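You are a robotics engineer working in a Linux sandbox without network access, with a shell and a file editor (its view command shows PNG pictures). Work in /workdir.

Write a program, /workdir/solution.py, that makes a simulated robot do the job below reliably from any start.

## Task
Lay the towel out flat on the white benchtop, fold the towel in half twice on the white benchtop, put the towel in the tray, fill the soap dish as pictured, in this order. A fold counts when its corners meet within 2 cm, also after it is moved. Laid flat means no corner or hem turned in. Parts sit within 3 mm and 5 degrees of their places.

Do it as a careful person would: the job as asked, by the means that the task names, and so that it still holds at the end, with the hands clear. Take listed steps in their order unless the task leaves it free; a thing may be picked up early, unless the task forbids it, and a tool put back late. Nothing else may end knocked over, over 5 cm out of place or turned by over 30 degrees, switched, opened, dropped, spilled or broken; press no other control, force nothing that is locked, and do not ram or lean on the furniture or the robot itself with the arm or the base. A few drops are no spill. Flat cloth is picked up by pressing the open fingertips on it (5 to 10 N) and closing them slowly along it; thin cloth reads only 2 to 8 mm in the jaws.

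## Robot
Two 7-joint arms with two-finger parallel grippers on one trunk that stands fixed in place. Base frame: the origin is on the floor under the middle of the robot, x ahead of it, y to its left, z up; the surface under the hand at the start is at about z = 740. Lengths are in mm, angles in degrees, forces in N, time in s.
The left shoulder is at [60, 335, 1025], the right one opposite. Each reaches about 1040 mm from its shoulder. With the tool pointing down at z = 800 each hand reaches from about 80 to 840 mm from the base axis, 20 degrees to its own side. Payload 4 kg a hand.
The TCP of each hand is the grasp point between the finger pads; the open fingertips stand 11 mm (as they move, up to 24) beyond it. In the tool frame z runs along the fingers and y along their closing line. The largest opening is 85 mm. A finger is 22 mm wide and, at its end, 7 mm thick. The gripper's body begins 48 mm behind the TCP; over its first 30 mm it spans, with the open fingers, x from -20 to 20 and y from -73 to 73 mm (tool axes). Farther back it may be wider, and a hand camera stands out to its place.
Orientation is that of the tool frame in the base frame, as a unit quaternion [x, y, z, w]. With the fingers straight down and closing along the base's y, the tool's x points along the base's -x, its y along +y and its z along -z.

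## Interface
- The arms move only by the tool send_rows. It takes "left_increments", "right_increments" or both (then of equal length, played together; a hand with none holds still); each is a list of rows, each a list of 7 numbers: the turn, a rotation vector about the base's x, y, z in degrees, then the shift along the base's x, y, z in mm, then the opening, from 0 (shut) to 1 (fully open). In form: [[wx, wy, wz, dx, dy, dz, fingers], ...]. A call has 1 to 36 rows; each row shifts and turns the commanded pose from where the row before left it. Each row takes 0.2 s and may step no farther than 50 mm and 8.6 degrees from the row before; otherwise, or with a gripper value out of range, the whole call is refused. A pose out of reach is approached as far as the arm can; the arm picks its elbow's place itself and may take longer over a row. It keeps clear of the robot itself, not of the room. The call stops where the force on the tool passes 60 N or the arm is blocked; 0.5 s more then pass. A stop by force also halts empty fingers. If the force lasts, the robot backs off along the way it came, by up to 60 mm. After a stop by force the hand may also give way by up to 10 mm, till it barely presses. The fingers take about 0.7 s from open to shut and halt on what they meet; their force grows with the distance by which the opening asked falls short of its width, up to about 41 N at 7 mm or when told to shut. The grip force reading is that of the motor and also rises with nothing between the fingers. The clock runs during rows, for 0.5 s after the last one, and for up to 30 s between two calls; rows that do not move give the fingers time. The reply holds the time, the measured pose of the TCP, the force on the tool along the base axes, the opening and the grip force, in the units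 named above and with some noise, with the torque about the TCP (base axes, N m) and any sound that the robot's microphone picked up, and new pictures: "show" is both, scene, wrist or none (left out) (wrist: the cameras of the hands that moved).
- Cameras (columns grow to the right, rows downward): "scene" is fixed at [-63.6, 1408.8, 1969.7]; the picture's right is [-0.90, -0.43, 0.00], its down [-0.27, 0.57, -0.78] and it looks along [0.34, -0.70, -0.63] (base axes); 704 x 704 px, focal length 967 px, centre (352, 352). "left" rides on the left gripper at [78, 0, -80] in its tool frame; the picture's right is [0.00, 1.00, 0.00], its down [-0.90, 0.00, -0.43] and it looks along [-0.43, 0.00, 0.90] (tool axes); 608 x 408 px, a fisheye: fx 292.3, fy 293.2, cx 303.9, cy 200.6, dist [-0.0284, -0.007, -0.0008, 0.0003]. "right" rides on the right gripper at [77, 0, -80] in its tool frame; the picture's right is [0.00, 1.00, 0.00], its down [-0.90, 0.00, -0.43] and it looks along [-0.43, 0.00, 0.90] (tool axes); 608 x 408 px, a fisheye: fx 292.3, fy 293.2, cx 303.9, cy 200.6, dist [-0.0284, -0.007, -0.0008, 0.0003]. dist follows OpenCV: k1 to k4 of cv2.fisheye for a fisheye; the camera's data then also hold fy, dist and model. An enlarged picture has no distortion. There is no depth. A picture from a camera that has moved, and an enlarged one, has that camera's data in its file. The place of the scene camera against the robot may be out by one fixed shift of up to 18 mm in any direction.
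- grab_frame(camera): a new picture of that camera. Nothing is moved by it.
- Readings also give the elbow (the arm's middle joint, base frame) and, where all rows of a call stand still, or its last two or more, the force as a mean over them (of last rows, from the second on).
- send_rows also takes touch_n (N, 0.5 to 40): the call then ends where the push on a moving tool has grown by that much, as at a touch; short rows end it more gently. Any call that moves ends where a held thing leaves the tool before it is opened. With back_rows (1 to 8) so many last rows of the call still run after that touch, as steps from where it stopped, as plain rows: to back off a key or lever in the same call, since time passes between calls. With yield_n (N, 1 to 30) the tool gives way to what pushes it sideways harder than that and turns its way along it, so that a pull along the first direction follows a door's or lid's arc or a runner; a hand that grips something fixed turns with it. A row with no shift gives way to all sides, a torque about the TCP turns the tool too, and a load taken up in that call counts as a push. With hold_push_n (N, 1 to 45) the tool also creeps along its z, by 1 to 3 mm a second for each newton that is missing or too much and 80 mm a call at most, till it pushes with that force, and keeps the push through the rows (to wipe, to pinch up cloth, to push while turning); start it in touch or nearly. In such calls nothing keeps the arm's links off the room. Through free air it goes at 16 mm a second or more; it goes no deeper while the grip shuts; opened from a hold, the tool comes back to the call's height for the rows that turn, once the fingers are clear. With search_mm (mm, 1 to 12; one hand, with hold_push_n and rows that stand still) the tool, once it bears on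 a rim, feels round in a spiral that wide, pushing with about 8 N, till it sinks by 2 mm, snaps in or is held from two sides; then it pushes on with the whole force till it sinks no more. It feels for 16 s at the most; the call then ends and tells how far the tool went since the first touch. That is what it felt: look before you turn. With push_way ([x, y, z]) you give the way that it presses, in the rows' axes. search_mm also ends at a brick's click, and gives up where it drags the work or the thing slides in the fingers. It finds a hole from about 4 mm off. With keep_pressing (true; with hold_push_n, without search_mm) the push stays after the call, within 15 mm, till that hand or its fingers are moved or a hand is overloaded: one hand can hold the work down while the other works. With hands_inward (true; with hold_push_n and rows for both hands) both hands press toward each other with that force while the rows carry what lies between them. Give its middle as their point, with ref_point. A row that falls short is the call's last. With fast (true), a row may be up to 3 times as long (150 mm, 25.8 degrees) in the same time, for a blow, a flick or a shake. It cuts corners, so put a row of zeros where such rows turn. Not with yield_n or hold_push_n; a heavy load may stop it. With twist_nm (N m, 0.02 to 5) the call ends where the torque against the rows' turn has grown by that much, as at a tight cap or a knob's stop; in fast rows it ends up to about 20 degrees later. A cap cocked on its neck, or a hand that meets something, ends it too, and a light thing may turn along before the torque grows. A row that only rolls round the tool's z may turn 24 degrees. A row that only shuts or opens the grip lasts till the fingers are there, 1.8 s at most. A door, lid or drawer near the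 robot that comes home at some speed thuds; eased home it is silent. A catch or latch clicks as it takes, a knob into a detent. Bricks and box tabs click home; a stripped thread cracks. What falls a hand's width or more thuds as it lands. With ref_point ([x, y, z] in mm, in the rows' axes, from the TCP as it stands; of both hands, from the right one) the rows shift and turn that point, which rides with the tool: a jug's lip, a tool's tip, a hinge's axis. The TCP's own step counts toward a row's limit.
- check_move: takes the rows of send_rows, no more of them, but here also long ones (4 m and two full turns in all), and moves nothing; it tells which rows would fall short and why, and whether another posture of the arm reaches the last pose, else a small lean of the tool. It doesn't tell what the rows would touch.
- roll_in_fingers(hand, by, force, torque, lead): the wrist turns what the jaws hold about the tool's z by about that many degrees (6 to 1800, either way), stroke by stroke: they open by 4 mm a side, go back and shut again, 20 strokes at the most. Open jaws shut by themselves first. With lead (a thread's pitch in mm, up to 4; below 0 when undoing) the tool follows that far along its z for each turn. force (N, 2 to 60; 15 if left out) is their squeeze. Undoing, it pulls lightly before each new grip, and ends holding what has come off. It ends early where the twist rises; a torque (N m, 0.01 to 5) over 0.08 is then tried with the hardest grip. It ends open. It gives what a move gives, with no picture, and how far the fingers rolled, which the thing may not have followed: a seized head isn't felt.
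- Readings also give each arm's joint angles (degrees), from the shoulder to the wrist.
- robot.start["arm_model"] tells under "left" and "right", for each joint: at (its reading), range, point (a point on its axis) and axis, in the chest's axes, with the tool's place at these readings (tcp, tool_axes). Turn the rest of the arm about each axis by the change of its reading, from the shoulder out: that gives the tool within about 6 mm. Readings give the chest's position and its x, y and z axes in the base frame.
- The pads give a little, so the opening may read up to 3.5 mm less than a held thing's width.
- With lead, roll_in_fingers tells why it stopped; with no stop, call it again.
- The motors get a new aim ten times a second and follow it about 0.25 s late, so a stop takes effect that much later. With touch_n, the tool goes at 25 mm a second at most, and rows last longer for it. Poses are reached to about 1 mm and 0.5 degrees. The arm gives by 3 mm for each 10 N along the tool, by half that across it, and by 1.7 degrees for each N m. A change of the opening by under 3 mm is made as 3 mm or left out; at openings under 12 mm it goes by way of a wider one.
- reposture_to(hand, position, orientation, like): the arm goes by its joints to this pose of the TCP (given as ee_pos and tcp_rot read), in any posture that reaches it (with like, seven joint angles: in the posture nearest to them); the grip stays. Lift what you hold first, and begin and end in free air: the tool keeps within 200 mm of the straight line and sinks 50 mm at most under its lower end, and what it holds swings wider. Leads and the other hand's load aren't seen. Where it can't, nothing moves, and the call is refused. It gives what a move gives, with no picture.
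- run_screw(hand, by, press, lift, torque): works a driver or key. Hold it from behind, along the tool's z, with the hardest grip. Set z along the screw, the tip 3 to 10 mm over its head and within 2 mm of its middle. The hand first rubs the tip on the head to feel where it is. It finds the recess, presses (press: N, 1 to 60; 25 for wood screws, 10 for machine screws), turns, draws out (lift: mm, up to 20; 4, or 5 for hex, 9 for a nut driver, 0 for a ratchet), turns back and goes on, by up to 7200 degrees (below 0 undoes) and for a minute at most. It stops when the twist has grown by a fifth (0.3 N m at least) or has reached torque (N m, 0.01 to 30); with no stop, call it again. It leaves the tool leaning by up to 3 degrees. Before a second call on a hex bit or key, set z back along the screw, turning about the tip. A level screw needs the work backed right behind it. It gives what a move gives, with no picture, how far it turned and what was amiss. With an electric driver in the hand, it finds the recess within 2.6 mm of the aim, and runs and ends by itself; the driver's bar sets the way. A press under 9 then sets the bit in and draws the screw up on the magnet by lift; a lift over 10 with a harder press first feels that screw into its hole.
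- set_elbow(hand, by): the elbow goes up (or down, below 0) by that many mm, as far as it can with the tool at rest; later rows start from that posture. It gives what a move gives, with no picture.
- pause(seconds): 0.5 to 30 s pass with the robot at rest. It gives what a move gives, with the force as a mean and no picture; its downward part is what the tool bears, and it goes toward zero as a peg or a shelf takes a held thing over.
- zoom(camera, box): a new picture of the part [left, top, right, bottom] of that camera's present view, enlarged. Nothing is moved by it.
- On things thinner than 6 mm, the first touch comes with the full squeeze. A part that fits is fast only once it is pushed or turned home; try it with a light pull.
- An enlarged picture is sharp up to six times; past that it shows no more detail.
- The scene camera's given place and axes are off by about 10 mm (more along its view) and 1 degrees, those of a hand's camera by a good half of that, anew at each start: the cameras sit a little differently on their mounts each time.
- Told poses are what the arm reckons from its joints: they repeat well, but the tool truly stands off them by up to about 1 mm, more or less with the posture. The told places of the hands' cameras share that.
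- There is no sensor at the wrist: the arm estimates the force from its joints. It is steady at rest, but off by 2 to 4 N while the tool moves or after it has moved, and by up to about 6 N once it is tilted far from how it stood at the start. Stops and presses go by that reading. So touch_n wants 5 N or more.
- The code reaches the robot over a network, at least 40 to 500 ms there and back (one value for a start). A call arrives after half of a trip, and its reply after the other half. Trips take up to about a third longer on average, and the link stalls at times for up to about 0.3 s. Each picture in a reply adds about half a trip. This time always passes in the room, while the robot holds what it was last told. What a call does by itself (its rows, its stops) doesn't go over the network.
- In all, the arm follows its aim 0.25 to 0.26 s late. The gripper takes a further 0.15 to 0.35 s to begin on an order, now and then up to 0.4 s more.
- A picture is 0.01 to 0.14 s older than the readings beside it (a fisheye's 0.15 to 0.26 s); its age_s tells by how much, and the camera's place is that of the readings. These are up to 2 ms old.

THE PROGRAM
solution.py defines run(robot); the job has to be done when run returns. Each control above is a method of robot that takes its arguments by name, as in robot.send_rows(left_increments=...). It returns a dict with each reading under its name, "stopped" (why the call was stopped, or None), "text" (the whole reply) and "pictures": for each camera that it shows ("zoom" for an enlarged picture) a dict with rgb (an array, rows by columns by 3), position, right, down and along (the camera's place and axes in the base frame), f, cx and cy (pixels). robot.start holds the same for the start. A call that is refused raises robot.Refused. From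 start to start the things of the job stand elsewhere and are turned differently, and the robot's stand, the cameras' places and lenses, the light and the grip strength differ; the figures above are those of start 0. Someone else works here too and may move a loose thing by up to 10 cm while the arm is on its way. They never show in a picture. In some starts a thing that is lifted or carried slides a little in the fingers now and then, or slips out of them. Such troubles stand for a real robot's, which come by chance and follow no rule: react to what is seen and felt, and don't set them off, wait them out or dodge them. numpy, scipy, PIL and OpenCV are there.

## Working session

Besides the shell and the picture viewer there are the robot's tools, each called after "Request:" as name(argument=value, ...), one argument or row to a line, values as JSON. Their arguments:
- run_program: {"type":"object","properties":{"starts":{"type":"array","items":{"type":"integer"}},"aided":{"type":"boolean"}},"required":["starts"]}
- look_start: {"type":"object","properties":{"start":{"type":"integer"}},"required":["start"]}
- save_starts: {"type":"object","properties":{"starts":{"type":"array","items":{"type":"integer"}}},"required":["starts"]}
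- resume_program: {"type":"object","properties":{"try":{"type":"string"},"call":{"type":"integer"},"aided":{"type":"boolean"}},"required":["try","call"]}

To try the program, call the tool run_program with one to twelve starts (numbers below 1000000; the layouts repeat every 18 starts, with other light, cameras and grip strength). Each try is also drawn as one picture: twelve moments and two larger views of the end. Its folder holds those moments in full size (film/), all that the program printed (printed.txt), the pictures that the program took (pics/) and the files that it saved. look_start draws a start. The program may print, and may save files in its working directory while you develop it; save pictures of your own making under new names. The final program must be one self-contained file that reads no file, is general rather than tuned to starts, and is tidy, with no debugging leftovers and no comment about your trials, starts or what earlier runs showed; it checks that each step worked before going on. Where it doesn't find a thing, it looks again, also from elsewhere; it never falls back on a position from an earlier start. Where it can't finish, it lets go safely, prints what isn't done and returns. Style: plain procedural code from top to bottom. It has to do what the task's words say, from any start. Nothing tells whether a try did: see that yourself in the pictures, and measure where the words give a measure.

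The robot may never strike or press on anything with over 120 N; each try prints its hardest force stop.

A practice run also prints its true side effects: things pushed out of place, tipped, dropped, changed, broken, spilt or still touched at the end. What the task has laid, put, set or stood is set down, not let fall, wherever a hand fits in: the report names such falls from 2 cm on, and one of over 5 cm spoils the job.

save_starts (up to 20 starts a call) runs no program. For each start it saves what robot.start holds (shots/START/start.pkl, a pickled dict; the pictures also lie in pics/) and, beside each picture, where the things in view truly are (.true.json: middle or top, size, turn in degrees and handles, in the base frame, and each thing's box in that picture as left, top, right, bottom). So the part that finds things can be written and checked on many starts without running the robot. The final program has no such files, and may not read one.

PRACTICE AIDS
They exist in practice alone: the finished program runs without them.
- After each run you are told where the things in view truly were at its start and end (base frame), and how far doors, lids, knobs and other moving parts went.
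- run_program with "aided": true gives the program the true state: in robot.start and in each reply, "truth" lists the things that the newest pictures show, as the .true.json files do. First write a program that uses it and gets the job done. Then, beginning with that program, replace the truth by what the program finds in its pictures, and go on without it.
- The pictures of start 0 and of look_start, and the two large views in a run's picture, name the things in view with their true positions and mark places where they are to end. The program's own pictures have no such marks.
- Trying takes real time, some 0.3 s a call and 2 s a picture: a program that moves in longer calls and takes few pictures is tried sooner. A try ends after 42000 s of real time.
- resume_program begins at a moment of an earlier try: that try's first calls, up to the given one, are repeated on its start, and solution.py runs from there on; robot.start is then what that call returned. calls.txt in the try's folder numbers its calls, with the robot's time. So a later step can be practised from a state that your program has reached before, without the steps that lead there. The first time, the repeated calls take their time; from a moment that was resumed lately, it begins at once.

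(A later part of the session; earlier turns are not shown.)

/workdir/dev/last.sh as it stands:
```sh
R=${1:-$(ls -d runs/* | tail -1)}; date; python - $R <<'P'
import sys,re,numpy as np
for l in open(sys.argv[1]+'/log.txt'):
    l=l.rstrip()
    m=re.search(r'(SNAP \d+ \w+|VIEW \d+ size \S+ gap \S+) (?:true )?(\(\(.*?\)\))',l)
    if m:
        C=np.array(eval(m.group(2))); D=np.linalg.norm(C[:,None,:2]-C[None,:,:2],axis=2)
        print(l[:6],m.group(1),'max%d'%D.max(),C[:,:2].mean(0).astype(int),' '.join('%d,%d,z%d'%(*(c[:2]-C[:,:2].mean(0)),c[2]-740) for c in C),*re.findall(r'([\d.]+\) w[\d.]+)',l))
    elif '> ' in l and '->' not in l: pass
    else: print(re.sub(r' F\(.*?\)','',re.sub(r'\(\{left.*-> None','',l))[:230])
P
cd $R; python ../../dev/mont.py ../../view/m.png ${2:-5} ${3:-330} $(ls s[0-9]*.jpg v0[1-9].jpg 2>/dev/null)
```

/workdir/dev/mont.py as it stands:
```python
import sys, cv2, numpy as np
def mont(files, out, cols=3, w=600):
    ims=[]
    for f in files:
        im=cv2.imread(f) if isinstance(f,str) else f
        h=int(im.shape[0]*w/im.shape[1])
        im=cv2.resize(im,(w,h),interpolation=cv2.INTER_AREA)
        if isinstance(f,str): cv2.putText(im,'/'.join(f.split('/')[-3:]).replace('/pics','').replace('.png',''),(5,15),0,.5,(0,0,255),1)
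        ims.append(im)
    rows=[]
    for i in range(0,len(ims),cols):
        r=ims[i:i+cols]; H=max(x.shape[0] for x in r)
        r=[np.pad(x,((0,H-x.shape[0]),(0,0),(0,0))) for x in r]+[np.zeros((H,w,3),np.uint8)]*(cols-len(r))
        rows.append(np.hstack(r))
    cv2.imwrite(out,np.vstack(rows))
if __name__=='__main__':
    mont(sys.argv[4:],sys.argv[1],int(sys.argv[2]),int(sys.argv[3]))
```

```bash
cd /workdir; sh dev/last.sh "" 4 400
```

```text
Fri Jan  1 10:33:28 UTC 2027
 267.9 VIEW 0 size (153,405) gap 0.95 max402 [569  16] -7,201,z3 3,-190,z4 1,-200,z11 1,189,z10
 281.5 #7 pinch  L(444,172,9.2) w8.9 R(550,177,4.8) w11.1
 288.1 SNAP 0 landed max59 [ 570 -151] -4,28,z19 4,-21,z4 1,-31,z13 0,24,z37 25.5) w7.6 20.3) w10.8
 307.1 VIEW 1 size (155,207) gap 0.94 max27 [ 574 -170] 0,14,z32 0,-2,z3 -1,-12,z11 2,1,z24
 317.7 #19 closed L(330,579,340) w84.8 R(524,-127,9.6) w15.1
 319.2 SNAP 1 diag16 max19 [ 531 -138] 4,10,z46 -1,-4,z3 -6,-5,z13 2,0,z25 340) w84.8 44.1) w14.3
 327.6 SNAP 0 free max22 [ 574 -174] 0,13,z27 3,-7,z4 -3,-8,z9 0,2,z22 340) w84.8 80.8) w85.3
 336.8 #29 closed L(330,579,340) w84.8 R(546,-116,11.8) w18.9
 338.2 SNAP 2 long16 max10 [ 573 -122] -5,-2,z48 3,2,z6 0,2,z19 1,-3,z35 340) w84.8 46.2) w18.1
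 346.5 SNAP 0 free max24 [ 579 -173] 1,15,z24 1,-7,z7 -2,-8,z13 0,1,z18 340) w84.8 78.8) w84.8
 355.0 #39 closed L(330,579,340) w84.8 R(523,-128,11.5) w15.9
 356.4 SNAP 3 diag8 max20 [ 534 -143] 7,6,z41 0,0,z3 -9,-5,z16 1,-1,z29 340) w84.8 50.2) w15.7
 370.4 SNAP 0 free max25 [ 580 -178] 1,14,z25 5,-6,z7 -7,-9,z13 0,2,z19 340) w84.8 79.1) w85.3
 379.5 #49 closed L(330,579,340) w84.8 R(515,-151,11.9) w18.1
 381.1 SNAP 4 cross16 max23 [ 525 -183] 5,12,z29 -1,-4,z8 -4,-8,z27 0,1,z27 340) w84.8 48.1) w17.3
 389.4 SNAP 0 free max24 [ 582 -178] 5,12,z21 -1,-4,z4 -7,-9,z9 2,1,z16 340) w84.8 79.8) w84.8
 393.1 VIEW 2 size (154,197) gap 0.94 max24 [ 582 -178] 5,12,z21 -1,-4,z4 -7,-9,z9 2,1,z16
```

View /workdir/view/m.png

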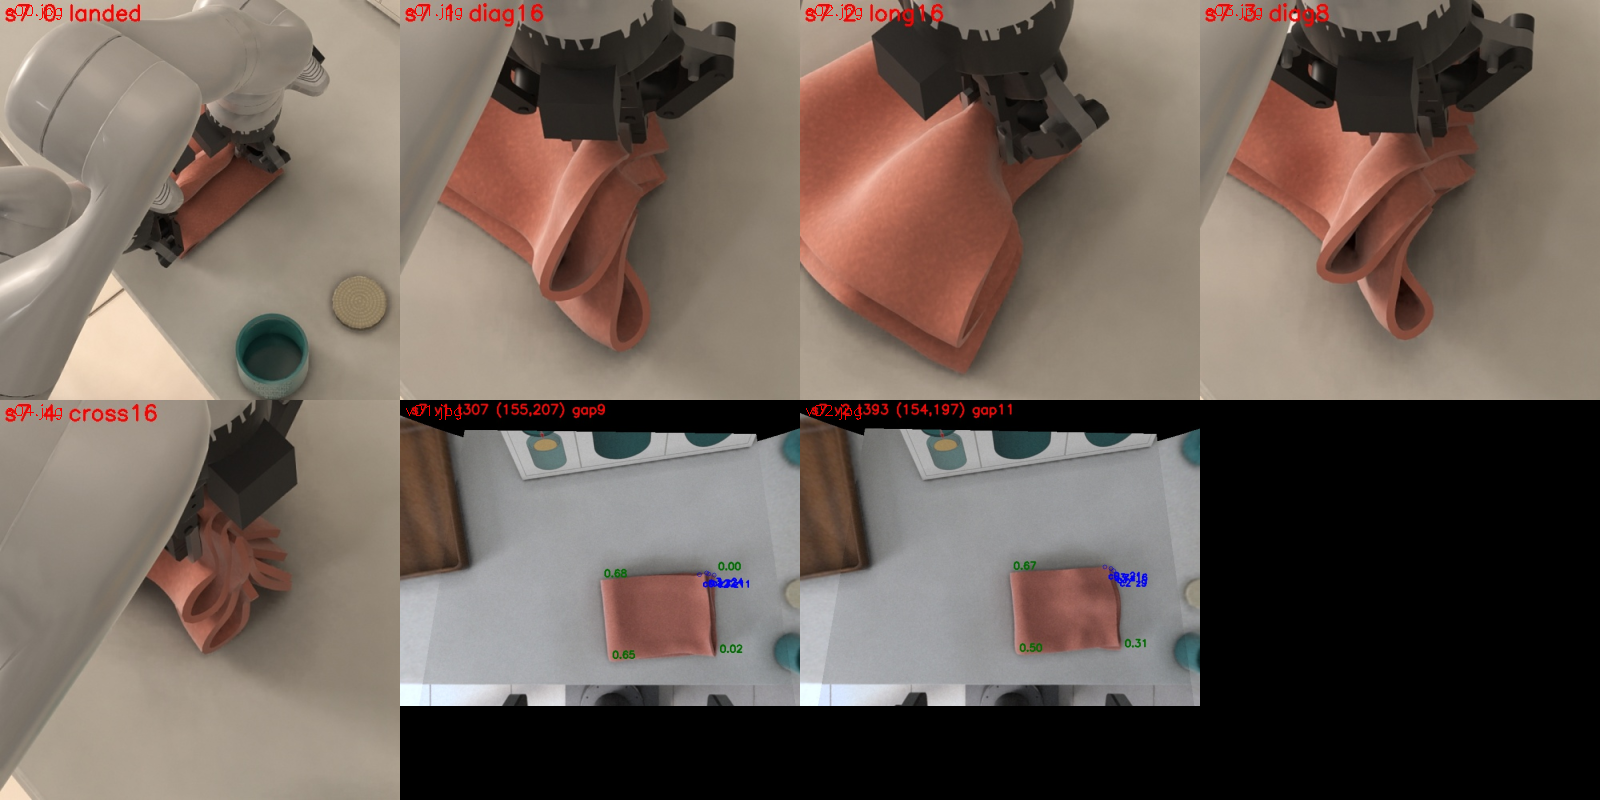

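```bash
cd /workdir; ls; ls runs | tail -5; wc -l src/*.py dev/*.py; cat src/a_vision.py
```

```text
dev
pics
runs
shots
solution.py
src
start0
view
031_start7
032_start7
033_start7
034_start7
035_start7
   285 src/a_vision.py
   264 src/b_motion.py
   227 src/c_parts.py
   468 src/d_towel.py
    45 src/e_run.py
   208 dev/base.py
    20 dev/corn.py
   374 dev/d_towel_013.py
   387 dev/d_towel_026.py
    85 dev/dbg.py
    18 dev/e1.py
    18 dev/e2.py
    36 dev/e3.py
    32 dev/e4.py
    37 dev/e5.py
    17 dev/geo.py
     5 dev/lay.py
    54 dev/mock.py
    19 dev/mock2.py
    11 dev/mock4.py
    17 dev/mont.py
    16 dev/pics.py
    10 dev/reach2.py
    12 dev/sheet.py
    11 dev/st.py
     4 dev/st11.py
    11 dev/state.py
    27 dev/story.py
    10 dev/t1.py
    11 dev/t2.py
    12 dev/t3.py
    14 dev/v1.py
    34 dev/v2.py
    17 dev/v3.py
    32 dev/v4.py
    18 dev/v5.py
    12 dev/v6.py
    27 dev/v7.py
    13 dev/v8.py
    12 dev/x1.py
    24 dev/x2.py
    44 dev/x3.py
    40 dev/x3b.py
    31 dev/x4.py
    20 dev/x4b.py
    69 dev/x5.py
    58 dev/x5b.py
    33 dev/x6.py
    22 dev/x6b.py
  3271 total
"""Lay the towel flat, fold it twice, put it in the tray, then fill the soap dish.

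Lengths are in mm and angles in degrees, in the base frame. A "tip" is the lowest point of
the shut fingers. All looking is done with the right hand's camera.
"""
import cv2
import numpy as np
from scipy.optimize import least_squares
from scipy.spatial.transform import Rotation

BENCH = 740.0
SHORT, LONG, DIAGONAL = 300.0, 400.0, 500.0
PINCH, INSET = 36.0, 14.0  # The opening for pinching a corner, and how far inside the hem.
TILTS = {'left': 10.0, 'right': 65.0}  # How far the wrists lead as the second fold lands.
ROUNDS = 30
DOWN = [0, 0, -1]
HANDS = ('left', 'right')
SIDE = {'left': 1, 'right': -1}
SHOULDER = {'left': np.array([60.0, 335, 1025]), 'right': np.array([60.0, -335, 1025])}
# Of each part: radius and height of the rim that it shows from above, its tint against the bench,
# the width that is gripped, how far the jaws squeeze it and how high their tips stand on it,
# how far it enters the dish's mouth before it is let go, and how high its foot sits in the dish.
PARTS = {
    'soap': dict(radius=24.0, height=16, rim=15.0, tint=(0.36, 1.05), grip=48, squeeze=4, hold=7.0, enters=7.0, seat=27),
    'grid': dict(radius=29.0, height=12, rim=12.0, tint=(0.27, 0.42), grip=58, squeeze=4, hold=5.5, enters=5.5, seat=5),
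    'loofah': dict(radius=27.2, height=10, rim=8.0, tint=(0.0, 0.16), grip=55, squeeze=5, hold=4.0, enters=4.0, seat=17),
    'dish': dict(radius=35.0, height=50, rim=50.0, tint=(-0.55, -0.05), grip=70, squeeze=5, hold=25.0),
    'lid': dict(radius=35.0, height=29, rim=8.0, tint=(-0.55, -0.05), grip=20, squeeze=6, hold=16.0, enters=5.0, seat=45),
}
FILLING = ('grid', 'loofah', 'soap', 'lid')

# What the program knows: the robot, its last reply, the openings asked, the camera's correction.
S = {}


class Mishap(Exception):
    """A move or a grip went wrong; the step may be tried again."""


class GiveUp(Exception):
    """A step cannot be finished."""


# ---------------------------------------------------------------- geometry

def vec(*values):
    return np.array(values, float)


def length(v):
    return float(np.linalg.norm(v))


def unit(v):
    return np.asarray(v, float) / max(length(v), 1e-9)


def heading(v):
    return float(np.degrees(np.arctan2(v[1], v[0])))


def along(angle):
    return vec(np.cos(np.radians(angle)), np.sin(np.radians(angle)))


def across(v):
    return vec(-v[1], v[0])


def wrap(angle, period=360):
    return (angle + period / 2) % period - period / 2


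# ---------------------------------------------------------------- pictures

def project(picture, points, mount=None):
    """Pixels of base-frame points; mount is the camera's shift and turn in the tool frame."""
    mount = S['mount'] if mount is None else mount
    tool = picture['tool']
    axes = np.array([picture['right'], picture['down'], picture['along']], float)
    axes = Rotation.from_rotvec(tool.apply(mount[3:]), degrees=True).apply(axes)
    rays = (np.asarray(points, float) - picture['position'] - tool.apply(mount[:3])) @ axes.T
    x, y, z = np.moveaxis(rays, -1, 0)
    if 'dist' in picture:
        radius = np.hypot(x, y) + 1e-9
        theta = np.arctan2(radius, z)
        scale = theta * (1 + sum(k * theta ** (2 * i + 2) for i, k in enumerate(picture['dist']))) / radius
    else:
        scale = 1 / np.maximum(z, 1e-3)
    return np.stack([picture['cx'] + picture['f'] * scale * x,
                     picture['cy'] + picture.get('fy', picture['f']) * scale * y], -1)


def sample(picture, points):
    """Redness, yellowness (both against the bench) and brightness at a grid of points; nan if unseen."""
    pixels = project(picture, points).astype(np.float32)
    rgb = cv2.remap(picture['rgb'].astype(np.float32), pixels[..., 0], pixels[..., 1], cv2.INTER_LINEAR,
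                    borderValue=(np.nan,) * 3)
    red, green, blue = np.moveaxis(np.log(rgb + 10), -1, 0)
    return np.stack([red - green - S['white'][0], green - blue - S['white'][1], green], -1).astype(np.float32)


def plan_view(picture, low, high, height, step):
    """The picture seen from above on a level plane: rows run along x, columns along y."""
    x, y = np.meshgrid(np.arange(low[0], high[0], step), np.arange(low[1], high[1], step), indexing='ij')
    return sample(picture, np.stack([x, y, np.full_like(x, BENCH + height, float)], -1))


def slopes(view, blur):
    smooth = cv2.GaussianBlur(view, (0, 0), blur) * np.float32([1.5, 1.5, 1])
    return [np.nan_to_num(np.gradient(smooth, axis=k)) for k in (0, 1)]


def biggest_outline(mask, low, step):
    """Outline of the mask's biggest patch as base-frame points, or None."""
    mask = cv2.morphologyEx(mask.astype(np.uint8), cv2.MORPH_OPEN, np.ones((3, 3), np.uint8))
    outlines = cv2.findContours(mask, cv2.RETR_EXTERNAL, cv2.CHAIN_APPROX_NONE)[0]
    if not outlines:
        return None
    return (max(outlines, key=cv2.contourArea)[:, 0, ::-1] * step + np.asarray(low)).astype(np.float32)


def cloth_mask(view):
    return (view[..., 0] > 0.21) & (view[..., 1] < 0.36 * view[..., 0] + 0.02) & (view[..., 1] > -0.08)


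def wood_mask(view):
    return (view[..., 0] > 0.12) & (view[..., 1] > 0.36 * view[..., 0] + 0.02)


def ring_fit(view, radius, step):
    """For each place, the share of a circle round it that runs along an edge."""
    gx, gy = slopes(view, 1.0)
    power = (gx ** 2 + gy ** 2).sum(-1)
    power = 0.6 * power + 0.4 * cv2.dilate(power, np.ones((7, 7), np.uint8)) + 0.008 ** 2
    reach = int(radius / step) + 4
    x, y = np.mgrid[-reach:reach + 1, -reach:reach + 1]
    ring = np.exp(-0.5 * (np.hypot(x, y) - radius / step) ** 2)
    ring /= ring.sum()
    angle = 2 * np.arctan2(y, x)
    return (cv2.filter2D((gx ** 2 - gy ** 2).sum(-1) / power, -1, ring * np.cos(angle))
            + cv2.filter2D(2 * (gx * gy).sum(-1) / power, -1, ring * np.sin(angle)))


def disc_mean(image, radius, hole):
    reach = int(radius)
    x, y = np.mgrid[-reach:reach + 1, -reach:reach + 1]
    disc = ((hole <= np.hypot(x, y)) & (np.hypot(x, y) <= radius)).astype(np.float32)
    return cv2.filter2D(np.nan_to_num(image), -1, disc / disc.sum())


def spot_part(picture, name, low, high, step, lift=0.0, taken=()):
    """The likeliest place of a part within a box, and how well it fits there (up to about 1)."""
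    part = PARTS[name]
    low, high = np.asarray(low) - 45, np.asarray(high) + 45
    view = plan_view(picture, low, high, part['rim'] + lift, step)
    fit = ring_fit(view, part['radius'], step)
    if name == 'dish':
        fit = 0.55 * (fit + ring_fit(view, part['radius'] - 4.5, step))
    if name == 'lid':
        fit = 0.75 * fit + 0.35 * ring_fit(plan_view(picture, low, high, 28 + lift, step), 10, step)
    tint = disc_mean(view[..., :2], (part['radius'] - 1) / step, 30 / step if name == 'dish' else 0)
    own = vec(*part['tint'])
    share = tint @ own / (own @ own)
    off = np.abs(tint @ across(unit(own)))
    weakest = 0.15 if name in ('dish', 'lid') else 0.45
    fit = fit * np.clip(share / weakest, 0, 1) * np.clip(3.2 - share, 0, 1)
    fit = fit * np.clip(2 - off / (0.05 + 0.22 * length(own)), 0, 1)
    for place in taken:
        cv2.circle(fit, tuple(int(i) for i in ((place - low) / step)[::-1]), int(40 / step), 0, -1)
    margin = int(45 / step)
    fit = fit[margin:-margin, margin:-margin]
    best = np.unravel_index(fit.argmax(), fit.shape)
    return low + (np.array(best) + margin) * step, float(fit[best])


def fit_rim(picture, name, centre, lift=0.0):
    """The middle of a part to a fraction of a mm, from its outline along 90 spokes."""
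    part = PARTS[name]
    spokes = np.array([along(a) for a in range(0, 360, 4)])
    soft = name == 'loofah'
    terms = np.c_[spokes, np.ones(90), soft * np.array([along(2 * a) for a in range(0, 360, 4)])]
    for width in (4.0, 3.0) if soft else (3.0, 1.5):
        radii = part['radius'] + np.arange(-width, width + 0.01, 0.1)
        wall_seen = spokes @ (picture['position'][:2] - centre) > part['radius']
        heights = BENCH + lift + np.where(wall_seen & (name != 'dish'), 1, part['rim'])
        points = np.zeros((len(spokes), len(radii), 3))
        points[..., :2] = centre + spokes[:, None] * radii[:, None]
        points[..., 2] = heights[:, None]
        view = cv2.GaussianBlur(sample(picture, points), (0, 0), 2.5, sigmaY=0.7)
        weights = (0, 1, 0) if name == 'soap' else (1.5, 1.5, 1)
        edges = np.nan_to_num(np.linalg.norm(np.gradient(view, axis=1) * weights, axis=-1))
        found = radii[edges.argmax(1)] - part['radius']
        fit = least_squares(lambda p: terms @ p - found, np.zeros(5), loss='cauchy', f_scale=0.25 + 0.25 * soft)
        centre = centre + fit.x[:2]
    return centre, float(np.mean(np.abs(fit.fun) < 0.6 + 0.4 * soft))


def first_line(view, start, least):
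    """Going down from row start, the first row along which a straight edge crosses most of the view."""
    slope = cv2.blur(slopes(view, 0.8)[0], (31, 1))
    crest = np.linalg.norm(slope - cv2.blur(slope, (1, 15)), axis=-1)
    share = np.clip(crest / 0.012, 0, 1).mean(1)
    hits = [row for row in range(min(start, len(share) - 1), 6, -1) if share[row] > least]
    if not hits:
        return None
    return hits[0] - 6 + int(np.linalg.norm(slope, axis=-1).mean(1)[hits[0] - 6:hits[0] + 1].argmax())


def find_tray(picture, low, high):
    """Middle of the tray and heading of its long side, or None."""
    view = cv2.blur(plan_view(picture, low, high, 24, 2.0), (3, 3))
    wood = cv2.morphologyEx(wood_mask(view).astype(np.uint8), cv2.MORPH_OPEN, np.ones((5, 5), np.uint8))
    outline = biggest_outline(cv2.morphologyEx(wood, cv2.MORPH_CLOSE, np.ones((9, 9), np.uint8)), low, 2.0)
    if outline is None:
        return None
    centre, size, angle = cv2.minAreaRect(outline)
    if not (205 < min(size) < 255 and 255 < max(size) < 305):
        return None
    return vec(*centre), wrap(angle + (90 if size[1] > size[0] else 0), 180)


def fit_mount(sights, guess):
    """The camera's shift and turn on the hand that make all sights of the soap agree."""
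    def misses(p):
        soap = vec(p[6], p[7], BENCH + 8)
        errors = [(project(picture, soap, p[:6]) - pixel) * length(soap - picture['position']) / picture['f'] / 0.3
                  for picture, pixel in sights]
        return np.r_[np.ravel(errors), p[:3] / 5, p[3:6] / 0.5]
    fit = least_squares(misses, np.r_[np.zeros(6), guess])
    return fit.x[:6], 0.3 * float(np.abs(fit.fun[:-6]).max())


def fit_leg(points):
    """A straight line through points that run away from a corner: its middle, way and worst miss."""
    middle = points.mean(0)
    way = np.linalg.svd(points - middle)[2][0]
    way = way * np.sign(way @ (points[-1] - points[0]))
    return middle, way, float(np.abs((points - middle) @ across(way)).max())


def find_corners(outline, creases, low):
    """Tips of the outline. 'sure' tells how much each looks like a bare corner of the towel."""
    steps = np.r_[0, np.cumsum(np.linalg.norm(np.diff(outline, axis=0), axis=1))]
    line = np.stack([np.interp(np.arange(steps[-1]), steps, outline[:, k]) for k in (0, 1)], -1)
    line = sum(np.roll(line, k, 0) for k in range(-2, 3)) / 5
    back, ahead = np.roll(line, 18, 0) - line, np.roll(line, -18, 0) - line
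    angles = np.abs(wrap(np.degrees(np.arctan2(*back.T[::-1]) - np.arctan2(*ahead.T[::-1]))))
    corners = []
    for i in np.argsort(angles):
        if angles[i] > 130 and corners:
            break
        if angles[i] > angles.take(range(i - 20, i + 21), mode='wrap').min():
            continue
        if cv2.pointPolygonTest(outline, tuple(map(float, line[i] + (back[i] + ahead[i]) / 2)), False) < 0:
            continue
        legs = [fit_leg(line.take(i + sign * np.arange(7, 42), 0, mode='wrap')) for sign in (1, -1)]
        (p, u, miss_u), (q, v, miss_v) = legs
        angle = np.degrees(np.arccos(np.clip(u @ v, -1, 1)))
        point = p + u * ((q - p) @ across(v)) / (u @ across(v)) if 50 < angle < 130 else line[i]
        wedge = np.array([line[i] + a * u + b * v for a in range(7, 48, 2) for b in range(7, 48, 2) if min(a, b) < 36])
        cells = np.clip((wedge - low).astype(int), 0, np.array(creases.shape) - 1)
        flaws = vec((angle - 90) / 16, max(miss_u, miss_v) / 3.5, length(point - line[i]) / 8,
                    np.percentile(creases[cells[:, 0], cells[:, 1]], 97) / 0.07)
        corners.append(dict(point=point if length(point - line[i]) < 6 else line[i], legs=(u, v),
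                            inward=unit(u + v), sure=float(np.exp(-flaws @ flaws)),
                            square=abs(angle - 90) < 24 and length(point - line[i]) < 7))
    return corners


def edge_share(towel, a, b):
    """How much of the way from a to b runs along a visible edge: a hem that nothing lies over."""
    way = unit(b - a)
    points = a + np.linspace(40, 290, 64)[:, None, None] * way + np.arange(-14, 15)[:, None] * across(way)
    cells = np.clip((points - towel['low']).astype(int), 0, np.array(towel['edges'].shape) - 1)
    return float(np.clip(towel['edges'][cells[..., 0], cells[..., 1]].max(1) / 0.04, 0, 1).mean())


def fit_rectangle(outline):
    """The outline's bounding rectangle: middle, way of its long side, size, and its widest gap to the cloth."""
    box = cv2.boxPoints(cv2.minAreaRect(outline)).astype(float)
    sides = sorted((box[1] - box[0], box[2] - box[1]), key=length)
    rim = [box[k] + (box[k - 1] - box[k]) * t for k in range(4) for t in np.arange(0, 1, 0.05)]
    gap = max(-cv2.pointPolygonTest(outline, tuple(map(float, p)), True) for p in rim)
    return dict(middle=box.mean(0), way=unit(sides[1]), size=vec(length(sides[0]), length(sides[1])), gap=gap)
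```

```bash
cd /workdir; cat src/b_motion.py; cat src/c_parts.py
```

```text
# ---------------------------------------------------------------- moving

def pose(hand):
    return vec(*S['reply'][hand + '_ee_pos']), Rotation.from_quat(S['reply'][hand + '_tcp_rot'])


def width_of(hand):
    return S['reply'][hand + '_width']


def finger_reach(width):
    """How far the fingertips stand beyond the TCP at this opening."""
    return np.sqrt(57.15 ** 2 - (width / 2 - 5.2) ** 2) - 32.5


def tip_of(hand):
    """Place of the fingertips, with their height over the bench."""
    position, turn = pose(hand)
    return position + turn.apply([0, 0, finger_reach(width_of(hand))]) - [0, 0, BENCH]


def middle_yaw(hand, place):
    """The yaw in the middle of the last joint's range. The fingers close along yaw + 90."""
    return heading(np.asarray(place)[:2] - SHOULDER[hand][:2]) - 10 * SIDE[hand] + 180


def yaw_of(hand):
    position, turn = pose(hand)
    middle = middle_yaw(hand, position)
    return middle + wrap(heading(turn.apply([0, 1, 0])) - 90 - middle)


def yaw_to_close(hand, place, way, later_turn=0.0):
    """Of the two yaws that close the fingers along a way, the one that leaves room for a later turn."""
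    middle = middle_yaw(hand, place) - later_turn / 2
    return middle + wrap(heading(way) - 90 - middle, 180)


def reach_margin(hand, position, fingers):
    """By how much the wrist is neither too near the shoulder nor too far from it."""
    arm = length(position - 310 * fingers - SHOULDER[hand])
    return min(arm - 256, 715 - arm)


def within_reach(hand, position, fingers):
    """Whether the arm, elbow up, reaches this TCP position with the fingers pointing this way."""
    if reach_margin(hand, position, fingers) < 0:
        return False
    arm = position - 310 * fingers - SHOULDER[hand]
    bend = np.arccos(np.clip((length(arm) ** 2 + 314 ** 2 - 420 ** 2) / (2 * 314 * length(arm)), -1, 1))
    rise = np.arcsin(unit(arm)[2]) - bend
    return vec(*(unit(arm[:2]) * np.cos(rise)), np.sin(rise)) @ fingers > np.cos(np.radians(111))


def hand_pose(hand, tip, yaw, lean=(0.0, 0.0), width=0.0, level=False):
    """TCP pose that puts the lowest fingertip at tip, with the wrist leaning the way of lean by its length.

    The wrist leans further toward the shoulder, or away from it, where the arm would not reach.
    With level, it leans only so that both fingertips stay equally high.
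    """
    tip = vec(*tip) + [0, 0, BENCH]
    middle = middle_yaw(hand, tip)
    yaw = np.clip(yaw, middle - 145, middle + 145)
    homeward, extra = unit((SHOULDER[hand] - tip)[:2]), 0
    for _ in range(76):
        tilt = homeward * extra + lean
        if level:
            tilt = along(yaw) * (tilt @ along(yaw))
        turn = (Rotation.from_rotvec([-tilt[1], tilt[0], 0], degrees=True)
                * Rotation.from_euler('yz', [180, yaw], degrees=True))
        axes = turn.as_matrix()
        position = tip - axes[:, 2] * finger_reach(width) + [0, 0, 11 * abs(axes[2, 0]) + 7 * abs(axes[2, 1])]
        if within_reach(hand, position, axes[:, 2]):
            break
        extra += 1 if length(position - 310 * axes[:, 2] - SHOULDER[hand]) > 256 else -1
    return position, turn


def lean_at(hand, place, other=None):
    """Leans that keep the hand off what stands at the back of the bench, and off the other hand."""
    back = np.interp(place[0] - S['edge'], (210, 300), (0, 20))
    aside = 0 if other is None else np.interp(abs(other[1] - place[1]), (60, 260), (27, 0))
    return vec(-back, SIDE[hand] * aside)


def move(paths, step=45.0, rows=1, rest=0, **options):
    """Drive each hand through its list of (position, turn, opening); None keeps what was."""
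    now = {hand: (*pose(hand), S['asked'][hand]) for hand in paths}
    plan = {hand: [] for hand in paths}
    for goals in zip(*paths.values()):
        legs = {}
        for hand, goal in zip(paths, goals):
            old = now[hand]
            new = now[hand] = tuple(o if g is None else g for g, o in zip(goal, old))
            legs[hand] = ((new[1] * old[1].inv()).as_rotvec(degrees=True), new[0] - old[0], old[2], new[2])
        count = max(rows, *(int(np.ceil(max(length(w) / 8.3, length(d) / step))) for w, d, _, _ in legs.values()))
        for hand, (w, d, first, last) in legs.items():
            plan[hand] += [[*w / count, *d / count, (first + (last - first) * (i + 1) / count) / 85]
                           for i in range(count)]
    for hand in paths:
        S['asked'][hand] = now[hand][2]
        plan[hand] = np.array(plan[hand] + [[0] * 6 + [now[hand][2] / 85]] * rest, float).tolist()
    for first in range(0, len(plan[hand]), 36):
        S['reply'] = S['robot'].send_rows(**{h + '_increments': plan[h][first:first + 36] for h in paths}, **options)
        if S['reply']['stopped']:
            break
    if options:
        return bool(S['reply']['stopped'])
    for hand in paths:
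        if length(pose(hand)[0] - now[hand][0]) > 20:
            raise Mishap(f"the {hand} hand did not get there: {S['reply']['stopped'] or 'out of reach'}")
    return False


def shift(hands, by, **options):
    return move({hand: [(pose(hand)[0] + by, None, None)] for hand in hands}, **options)


def grip(hands, width, **options):
    return move({hand: [(None, None, width)] for hand in hands}, **options)


def travel(goals, clear=110.0):
    """Take hands over everything on the bench to their goals (tip, yaw, lean, width, level)."""
    paths = {}
    for hand, (tip, yaw, lean, width, level) in goals.items():
        start, first_yaw = tip_of(hand), yaw_of(hand)
        up = vec(*start[:2], max(start[2], clear))
        over = vec(*tip[:2], max(tip[2], clear))
        halfway = (up + over) / 2
        paths[hand] = [(pose(hand)[0] + up - start, None, None),
                       (*hand_pose(hand, halfway, (first_yaw + yaw) / 2, lean_at(hand, halfway)), width),
                       (*hand_pose(hand, over, yaw, lean, width, level), width),
                       (*hand_pose(hand, tip, yaw, lean, width, level), width)]
    move(paths)


def parked(hand):
    return vec(330, 580 * SIDE[hand], 340), 180, vec(0, 0), 85, False


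def posture_for(hand, position, turn):
    """Joint angles for a pose with the elbow up and the last joint near the middle of its range."""
    model = S['robot'].start['arm_model'][hand]
    bearing = heading(position - SHOULDER[hand])
    joints = vec(-SIDE[hand] * bearing, 40, -20, 70, 10, 70, SIDE[hand] * bearing)
    for _ in range(60):
        spin, offset, axes, points = np.eye(3), vec(*S['robot'].start['chest position']), [], []
        for axis, point, angle in zip(model['axis'], model['point'], joints - model['at']):
            axes.append(spin @ axis)
            points.append(spin @ point + offset)
            own = Rotation.from_rotvec(unit(axis) * angle, degrees=True).as_matrix()
            spin, offset = spin @ own, offset + spin @ (point - own @ point)
        tcp = spin @ model['tcp'] + offset
        twist = turn * Rotation.from_matrix(spin @ np.array(model['tool_axes']).T).inv()
        jacobian = np.array([np.r_[np.cross(a, tcp - p), 300 * a] for a, p in zip(axes, points)]).T
        jacobian[:, 2] = 0
        change = np.degrees(np.linalg.solve(jacobian.T @ jacobian + 100 * np.eye(7),
                                            jacobian.T @ np.r_[position - tcp, 300 * twist.as_rotvec()]))
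        joints += change / max(1, np.abs(change).max() / 15)
    return joints


def take_posture(hand, goal):
    position, turn = hand_pose(hand, *goal)
    try:
        S['reply'] = S['robot'].reposture_to(hand=hand, position=position.tolist(), orientation=turn.as_quat().tolist(),
                                             like=posture_for(hand, position, turn).tolist())
    except S['robot'].Refused:
        travel({hand: goal})


# ---------------------------------------------------------------- looking

def photo(box=None):
    """A picture from the right hand: the whole view, or a box of it enlarged."""
    if box is None:
        picture = S['robot'].grab_frame(camera='right')['pictures']['right']
    else:
        picture = S['robot'].zoom(camera='right', box=[int(v) for v in box])['pictures']['zoom']
    return dict(picture, position=vec(*picture['position']), tool=pose('right')[1])


def close_up(whole, place, height, radius):
    """An enlarged picture of what lies round a place."""
    point = vec(*place, BENCH + height)
    half = int(np.clip(radius * whole['f'] / length(point - whole['position']), 36, 150))
    middle = np.clip(project(whole, point), half, np.array(whole['rgb'].shape[1::-1]) - half).astype(int)
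    return photo(np.r_[middle - half, middle + half])


def look_down(place, height):
    """Hold the camera high over a place; gives the whole view and its middle enlarged."""
    travel({'right': (vec(place[0] - 50, place[1], height), 180, vec(-13, 0), 85, False)})
    return photo(), photo([152, 0, 456, 304])


def survey():
    """Find the bench's front and right edges, the towel and the tray."""
    for x, y in ((490, -80), (430, -40), (540, -130)):
        travel({'right': (vec(x, y, 480), 180, vec(-18, 0), 85, False)})
        picture, low = photo(), vec(150, -700)
        S['white'] = vec(0, 0)
        S['white'] = np.nanmedian(plan_view(picture, (450, -400), (750, 400), 0, 4.0)[..., :2], axis=(0, 1))
        view = plan_view(picture, low, (950, 700), 0, 2.0)
        towel = biggest_outline(cloth_mask(view), low, 2.0)
        if towel is None:
            continue
        row, column = ((towel.min(0) - low) / 2).astype(int)
        front = first_line(view[:, 150:550], row, 0.72)
        right = front and first_line(view[front + 10:front + 160].swapaxes(0, 1).copy(), column - 80, 0.95)
        tray = right and find_tray(picture, (low[0] + 2 * front, towel[:, 1].mean()), (1000, 700))
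        if tray:
            S['edge'], S['right end'] = low + (2 * front, 2 * right)
            S['tray'], S['towel'] = tray, towel
            return
    raise GiveUp('the bench, the towel and the tray were not all found')


def find_parts():
    """Where the soap dish's loose parts lie, seen from high up. Those not seen are looked for from elsewhere."""
    low, high = vec(S['edge'] + 20, S['right end'] + 20), vec(S['edge'] + 520, S['right end'] + 640)
    wanted, found = [name for name in PARTS if name not in S['fitted']], {}

    def search(picture, names):
        places, total = dict(found), 0.0
        for name in names:
            place, fit = spot_part(picture, name, low, high, 1.0, taken=places.values())
            if fit > 0.45:
                places[name], total = place, total + fit
        return total, places

    for dx, dy in ((200, 250), (150, 150), (260, 380), (330, 200)):
        picture = look_down((S['edge'] + dx, S['right end'] + dy), 400)[1]
        for names in (('soap', 'grid', 'loofah'), ('dish', 'lid')):
            names = [name for name in names if name in wanted and name not in found]
            found = max((search(picture, order) for order in (names, names[::-1])), key=lambda result: result[0])[1]
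        if len(found) == len(wanted):
            S['parts'] = found
            return
    raise GiveUp('not found: ' + ', '.join(name for name in wanted if name not in found))


def calibrate():
    """Work out how the right camera sits on its hand, by looking at the soap from five sides."""
    for _ in range(3):
        soap, pictures = S['parts']['soap'], []
        x = min(soap[0] - 50, S['edge'] + 150)
        for tip, yaw, lean in (((x, soap[1] + 230, 340), 180, -13), ((x, soap[1] - 200, 340), 180, -13),
                               ((*soap, 120), 270, 0), ((*soap, 120), 180, 0), ((*soap, 120), 90, 0)):
            travel({'right': (vec(*tip), yaw, vec(lean, 0), 85, False)})
            pictures.append(close_up(photo(), soap, 8, 70))
        for _ in range(2):
            places = [spot_part(picture, 'soap', soap - 30, soap + 30, 0.7)[0] for picture in pictures]
            sights = [(picture, project(picture, vec(*fit_rim(picture, 'soap', place)[0], BENCH + 8)))
                      for picture, place in zip(pictures, places)]
            S['mount'], miss = fit_mount(sights, soap)
        if miss < 0.8:
            return
        S['mount'] = np.zeros(6)
        find_parts()
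    raise GiveUp('the camera could not be calibrated')


# ---------------------------------------------------------------- the soap dish's parts

def tray_outline():
    middle, bearing = S['tray']
    u = along(bearing)
    return np.float32([middle + 138 * a * u + 113 * b * across(u) for a, b in ((1, 1), (1, -1), (-1, -1), (-1, 1))])


def room_at(place, without):
    """Distance from a place to the nearest other part, or to the towel."""
    gaps = [length(place - other) - PARTS[name]['radius'] for name, other in S['parts'].items() if name != without]
    return min(gaps + [-cv2.pointPolygonTest(S['towel'], tuple(map(float, place)), True)])


def best_grip(name, places):
    """The yaw and turn that reach all these places and leave the fingers and the camera most room."""
    def merit(yaw, turn):
        fingers = turn.apply([0, 0, 1])
        if not all(within_reach('right', vec(*place, BENCH + z), fingers) for place in places for z in (30, 120)):
            return -1000
        out = PARTS[name]['grip'] / 2 + 14
        room = min(room_at(place + sign * out * along(yaw + 90), name) for place in places for sign in (1, -1))
        camera = max(place[0] - 100 * along(yaw)[0] for place in places) - S['edge']
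        return min(room, 28) - 0.2 * max(0, camera - 380) - 57 * length(fingers[:2]) - abs(yaw - 180) / 100

    return max(((yaw, hand_pose('right', (*place, height), yaw, level=True)[1]) for yaw in range(75, 286, 15)
                for place in places for height in (0, 110)), key=lambda choice: merit(*choice))


def hover_camera(place, yaw, height, width):
    """Hold the right camera straight over a place and take the whole view."""
    travel({'right': (vec(*(place + 78 * along(yaw)), height), yaw, vec(0, 0), width, False)}, clear=95)
    return photo()


def measure(whole, name, guess, lift=0.0, within=35):
    """The exact middle of a part that should lie near guess, or None."""
    picture = close_up(whole, guess, PARTS[name]['rim'] + lift, 80)
    place, fit = spot_part(picture, name, guess - within, guess + within, 0.7, lift)
    if fit < (0.15 if name == 'loofah' else 0.3):
        return None
    place, share = fit_rim(picture, name, place, lift)
    return place if share > 0.5 else None


def pick_part(name, goal):
    """Grip a part by its top. Gives the yaw, and how far the middle of the part's foot is from the TCP."""
    part = PARTS[name]
    yaw, turn = best_grip(name, [S['parts'][name], goal])
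    wide = min(part['grip'] + 16, 85)
    place = measure(hover_camera(S['parts'][name], yaw, 110, wide), name, S['parts'][name])
    if place is None:
        raise Mishap(f'the {name} is not where it was')
    S['parts'][name] = place
    fingers = turn.apply([0, 0, finger_reach(part['grip'])])
    position = vec(*place, BENCH + part['hold']) - fingers
    move({'right': [(position + [0, 0, 95], turn, wide), (position + [0, 0, 56 - part['hold']], turn, wide)]})
    if move({'right': [(position, turn, wide)]}, step=5, touch_n=10):
        raise Mishap(f'the fingers met something beside the {name}')
    grip(['right'], part['grip'] - part['squeeze'], rows=3, rest=3)
    S['held'] = name
    check_part()
    return yaw, vec(*place, BENCH) - pose('right')[0]


def check_part():
    """A hard part keeps the jaws wider than asked for as long as it is between them."""
    name = S['held']
    empty = name != 'loofah' and width_of('right') < S['asked']['right'] + 1.5
    if empty or 'left the tool' in str(S['reply']['stopped']):
        S['held'] = None
        raise Mishap(f'the {name} is not in the fingers')


def clearance(name, start, goal):
    """How high a part must be lifted to pass what lies between two places."""
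    path = np.linspace(start, goal, 40)
    heights = [PARTS[other]['height'] + 12 for other, place in S['parts'].items() if other != name
               and np.linalg.norm(path - place, axis=1).min() < PARTS[name]['radius'] + PARTS[other]['radius'] + 16]
    on_towel = max(cv2.pointPolygonTest(S['towel'], tuple(map(float, p)), True) for p in path[8:]) > -45
    return max(heights + [85 if on_towel else 10])


def carry_part(offset, goal, lift):
    """Take the held part's foot over a place, at this height above the bench."""
    here = pose('right')[0]
    there = vec(*goal, BENCH + lift) - offset
    try:
        move({'right': [(vec(*here[:2], max(here[2], there[2])), None, None),
                        (vec(*there[:2], max(here[2], there[2])), None, None), (there, None, None)]}, step=25)
    finally:
        check_part()


def offset_in_hand(name, offset):
    """Where the held part really sits in the fingers; it may have slid or been lost."""
    foot = pose('right')[0] + offset
    place = measure(photo(), name, foot[:2], foot[2] - BENCH, 12)
    if place is None:
        raise Mishap(f'the {name} is not seen in the fingers')
    return vec(*place, foot[2]) - pose('right')[0]


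def let_go_of_part():
    """Open and rise; a part that is still held is first set down where there is room."""
    name, S['held'] = S['held'], None
    if name and tip_of('right')[2] > PARTS[name]['hold'] + 3:
        place = free_place(name, S['right end'] + 450, tip_of('right')[:2])
        here = tip_of('right')
        move({'right': [(pose('right')[0] + vec(*(spot - here[:2]), height - here[2]), None, None)
                        for spot, height in ((here[:2], 100), (place, 100), (place, PARTS[name]['hold'] + 20))]})
        shift(['right'], vec(0, 0, -20), step=4, touch_n=8)
        S['parts'][name] = place
    grip(['right'], min(85, width_of('right') + 14), rows=2, rest=2)
    shift(['right'], vec(0, 0, max(0, 100 - tip_of('right')[2])), step=30)


def move_part(name, goal):
    offset = pick_part(name, goal)[1]
    lift = clearance(name, S['parts'][name], goal)
    carry_part(offset, goal, lift)
    if shift(['right'], vec(0, 0, -lift), step=5, touch_n=8) and pose('right')[0][2] + offset[2] > BENCH + 9:
        check_part()
        raise Mishap(f'something lies where the {name} was to go')
    S['held'], S['parts'][name] = None, goal
    let_go_of_part()


def free_place(name, leftmost, near):
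    """A roomy place on the bench for a part, no further left than leftmost."""
    places = [vec(x, y) for x in np.arange(S['edge'] + 45, S['edge'] + 311, 8)
              for y in np.arange(S['right end'] + 42, max(leftmost, S['right end'] + 43), 8)
              if length((x, y) - SHOULDER['right'][:2]) < 675
              and (name == 'dish' or length((x, y) - S['dish home']) > 60)]
    places = sorted(places, key=lambda p: min(room_at(p, name), 65) - 0.01 * length(p - near) - 0.03 * p[1])
    return max(places[::-1][:200], key=lambda p: min(room_at(p, name), 65) - 0.1 * clearance(name, near, p))


def put_dish_back():
    home = S['dish home']
    for _ in range(5):
        find_parts()
        goal = max((home + r * along(a) for r in (0, 15, 30) for a in range(0, 360, 30)),
                   key=lambda p: min(room_at(p, 'dish'), 55))
        if length(S['parts']['dish'] - home) < 40 or room_at(goal, 'dish') < 42:
            return
        try:
            move_part('dish', goal)
        except Mishap:
            let_go_of_part()


def make_room():
    """Move parts that lie where the towel is to be spread to the right end of the bench."""
    limit = min(S['left end'] - 555, folding_place()[1] - 305)
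    limits = {name: limit - 35 * (name == 'dish') for name in PARTS}
    for _ in range(12):
        inside = [name for name, place in S['parts'].items()
                  if place[1] > limits[name] + 8 and place[0] < S['edge'] + 410]
        if not inside:
            return
        name = 'dish' if 'dish' in inside else min(inside, key=lambda n: S['parts'][n][1])
        try:
            move_part(name, free_place(name, limits[name], S['parts'][name]))
            if len(inside) == 1:
                find_parts()
        except Mishap:
            let_go_of_part()
            find_parts()
    raise GiveUp('no room could be made for the towel')


def insert_part(name):
    """Carry a part to the dish, lower it into the mouth and let go."""
    part, dish = PARTS[name], S['parts']['dish']
    yaw, offset = pick_part(name, dish)
    rim = BENCH + PARTS['dish']['rim']
    carry_part(offset, dish + 78 * along(yaw), rim + 30 - BENCH)
    dish = measure(photo(), 'dish', dish)
    if dish is None:
        raise Mishap('the dish is not where it was')
    S['parts']['dish'] = dish
    offset = offset_in_hand(name, offset)
    position = vec(*dish, rim) - offset
    move({'right': [(position + [0, 0, 25], None, None), (position + [0, 0, 5], None, None)]}, step=25)
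    move({'right': [(position + [0, 0, 3], None, None)]})
    shift(['right'], vec(0, 0, -part['enters'] - 6), step=2, touch_n=7)
    entered = position[2] - pose('right')[0][2]
    if not part['enters'] - 2.5 < entered < part['enters'] + 2.5:
        raise Mishap(f'the {name} did not go into the dish')
    if name == 'lid':
        shift(['right'], vec(0, 0, 0), rows=5, hold_push_n=12)
    else:
        shift(['right'], vec(0, 0, 1.5))
    S['held'] = None
    let_go_of_part()


def sits_in_dish(name):
    """Whether the part is seen in its seat: by its rim round the dish's middle, and the grid by its slats."""
    dish = S['parts']['dish']
    picture = close_up(hover_camera(dish, 180, 130, 85), dish, 50, 70)
    dish, fit = spot_part(picture, 'lid' if name == 'lid' else 'dish', dish - 12, dish + 12, 0.7,
                          PARTS['lid']['seat'] * (name == 'lid'))
    if name == 'lid':
        return fit > 0.42 and length(dish - S['parts']['dish']) < 8
    patch = np.nan_to_num(plan_view(picture, dish - 16, dish + 16, 17, 0.5))
    slats = np.median(np.abs(cv2.GaussianBlur(patch[..., 2], (0, 0), 2) - cv2.GaussianBlur(patch[..., 2], (0, 0), 6.3)))
    if name == 'grid':
        return fit > 0.2 and slats > 0.024 and np.median(patch[..., 1]) > 0.025
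    return slats < 0.024 and spot_part(picture, name, dish - 8, dish + 8, 0.7, PARTS[name]['seat'])[1] > 0.42


def fit_part(name):
    for _ in range(6):
        try:
            insert_part(name)
        except Mishap:
            let_go_of_part()
        if sits_in_dish(name):
            S['fitted'].append(name)
            del S['parts'][name]
            return
        find_parts()
    raise GiveUp(f'the {name} could not be put in')
```

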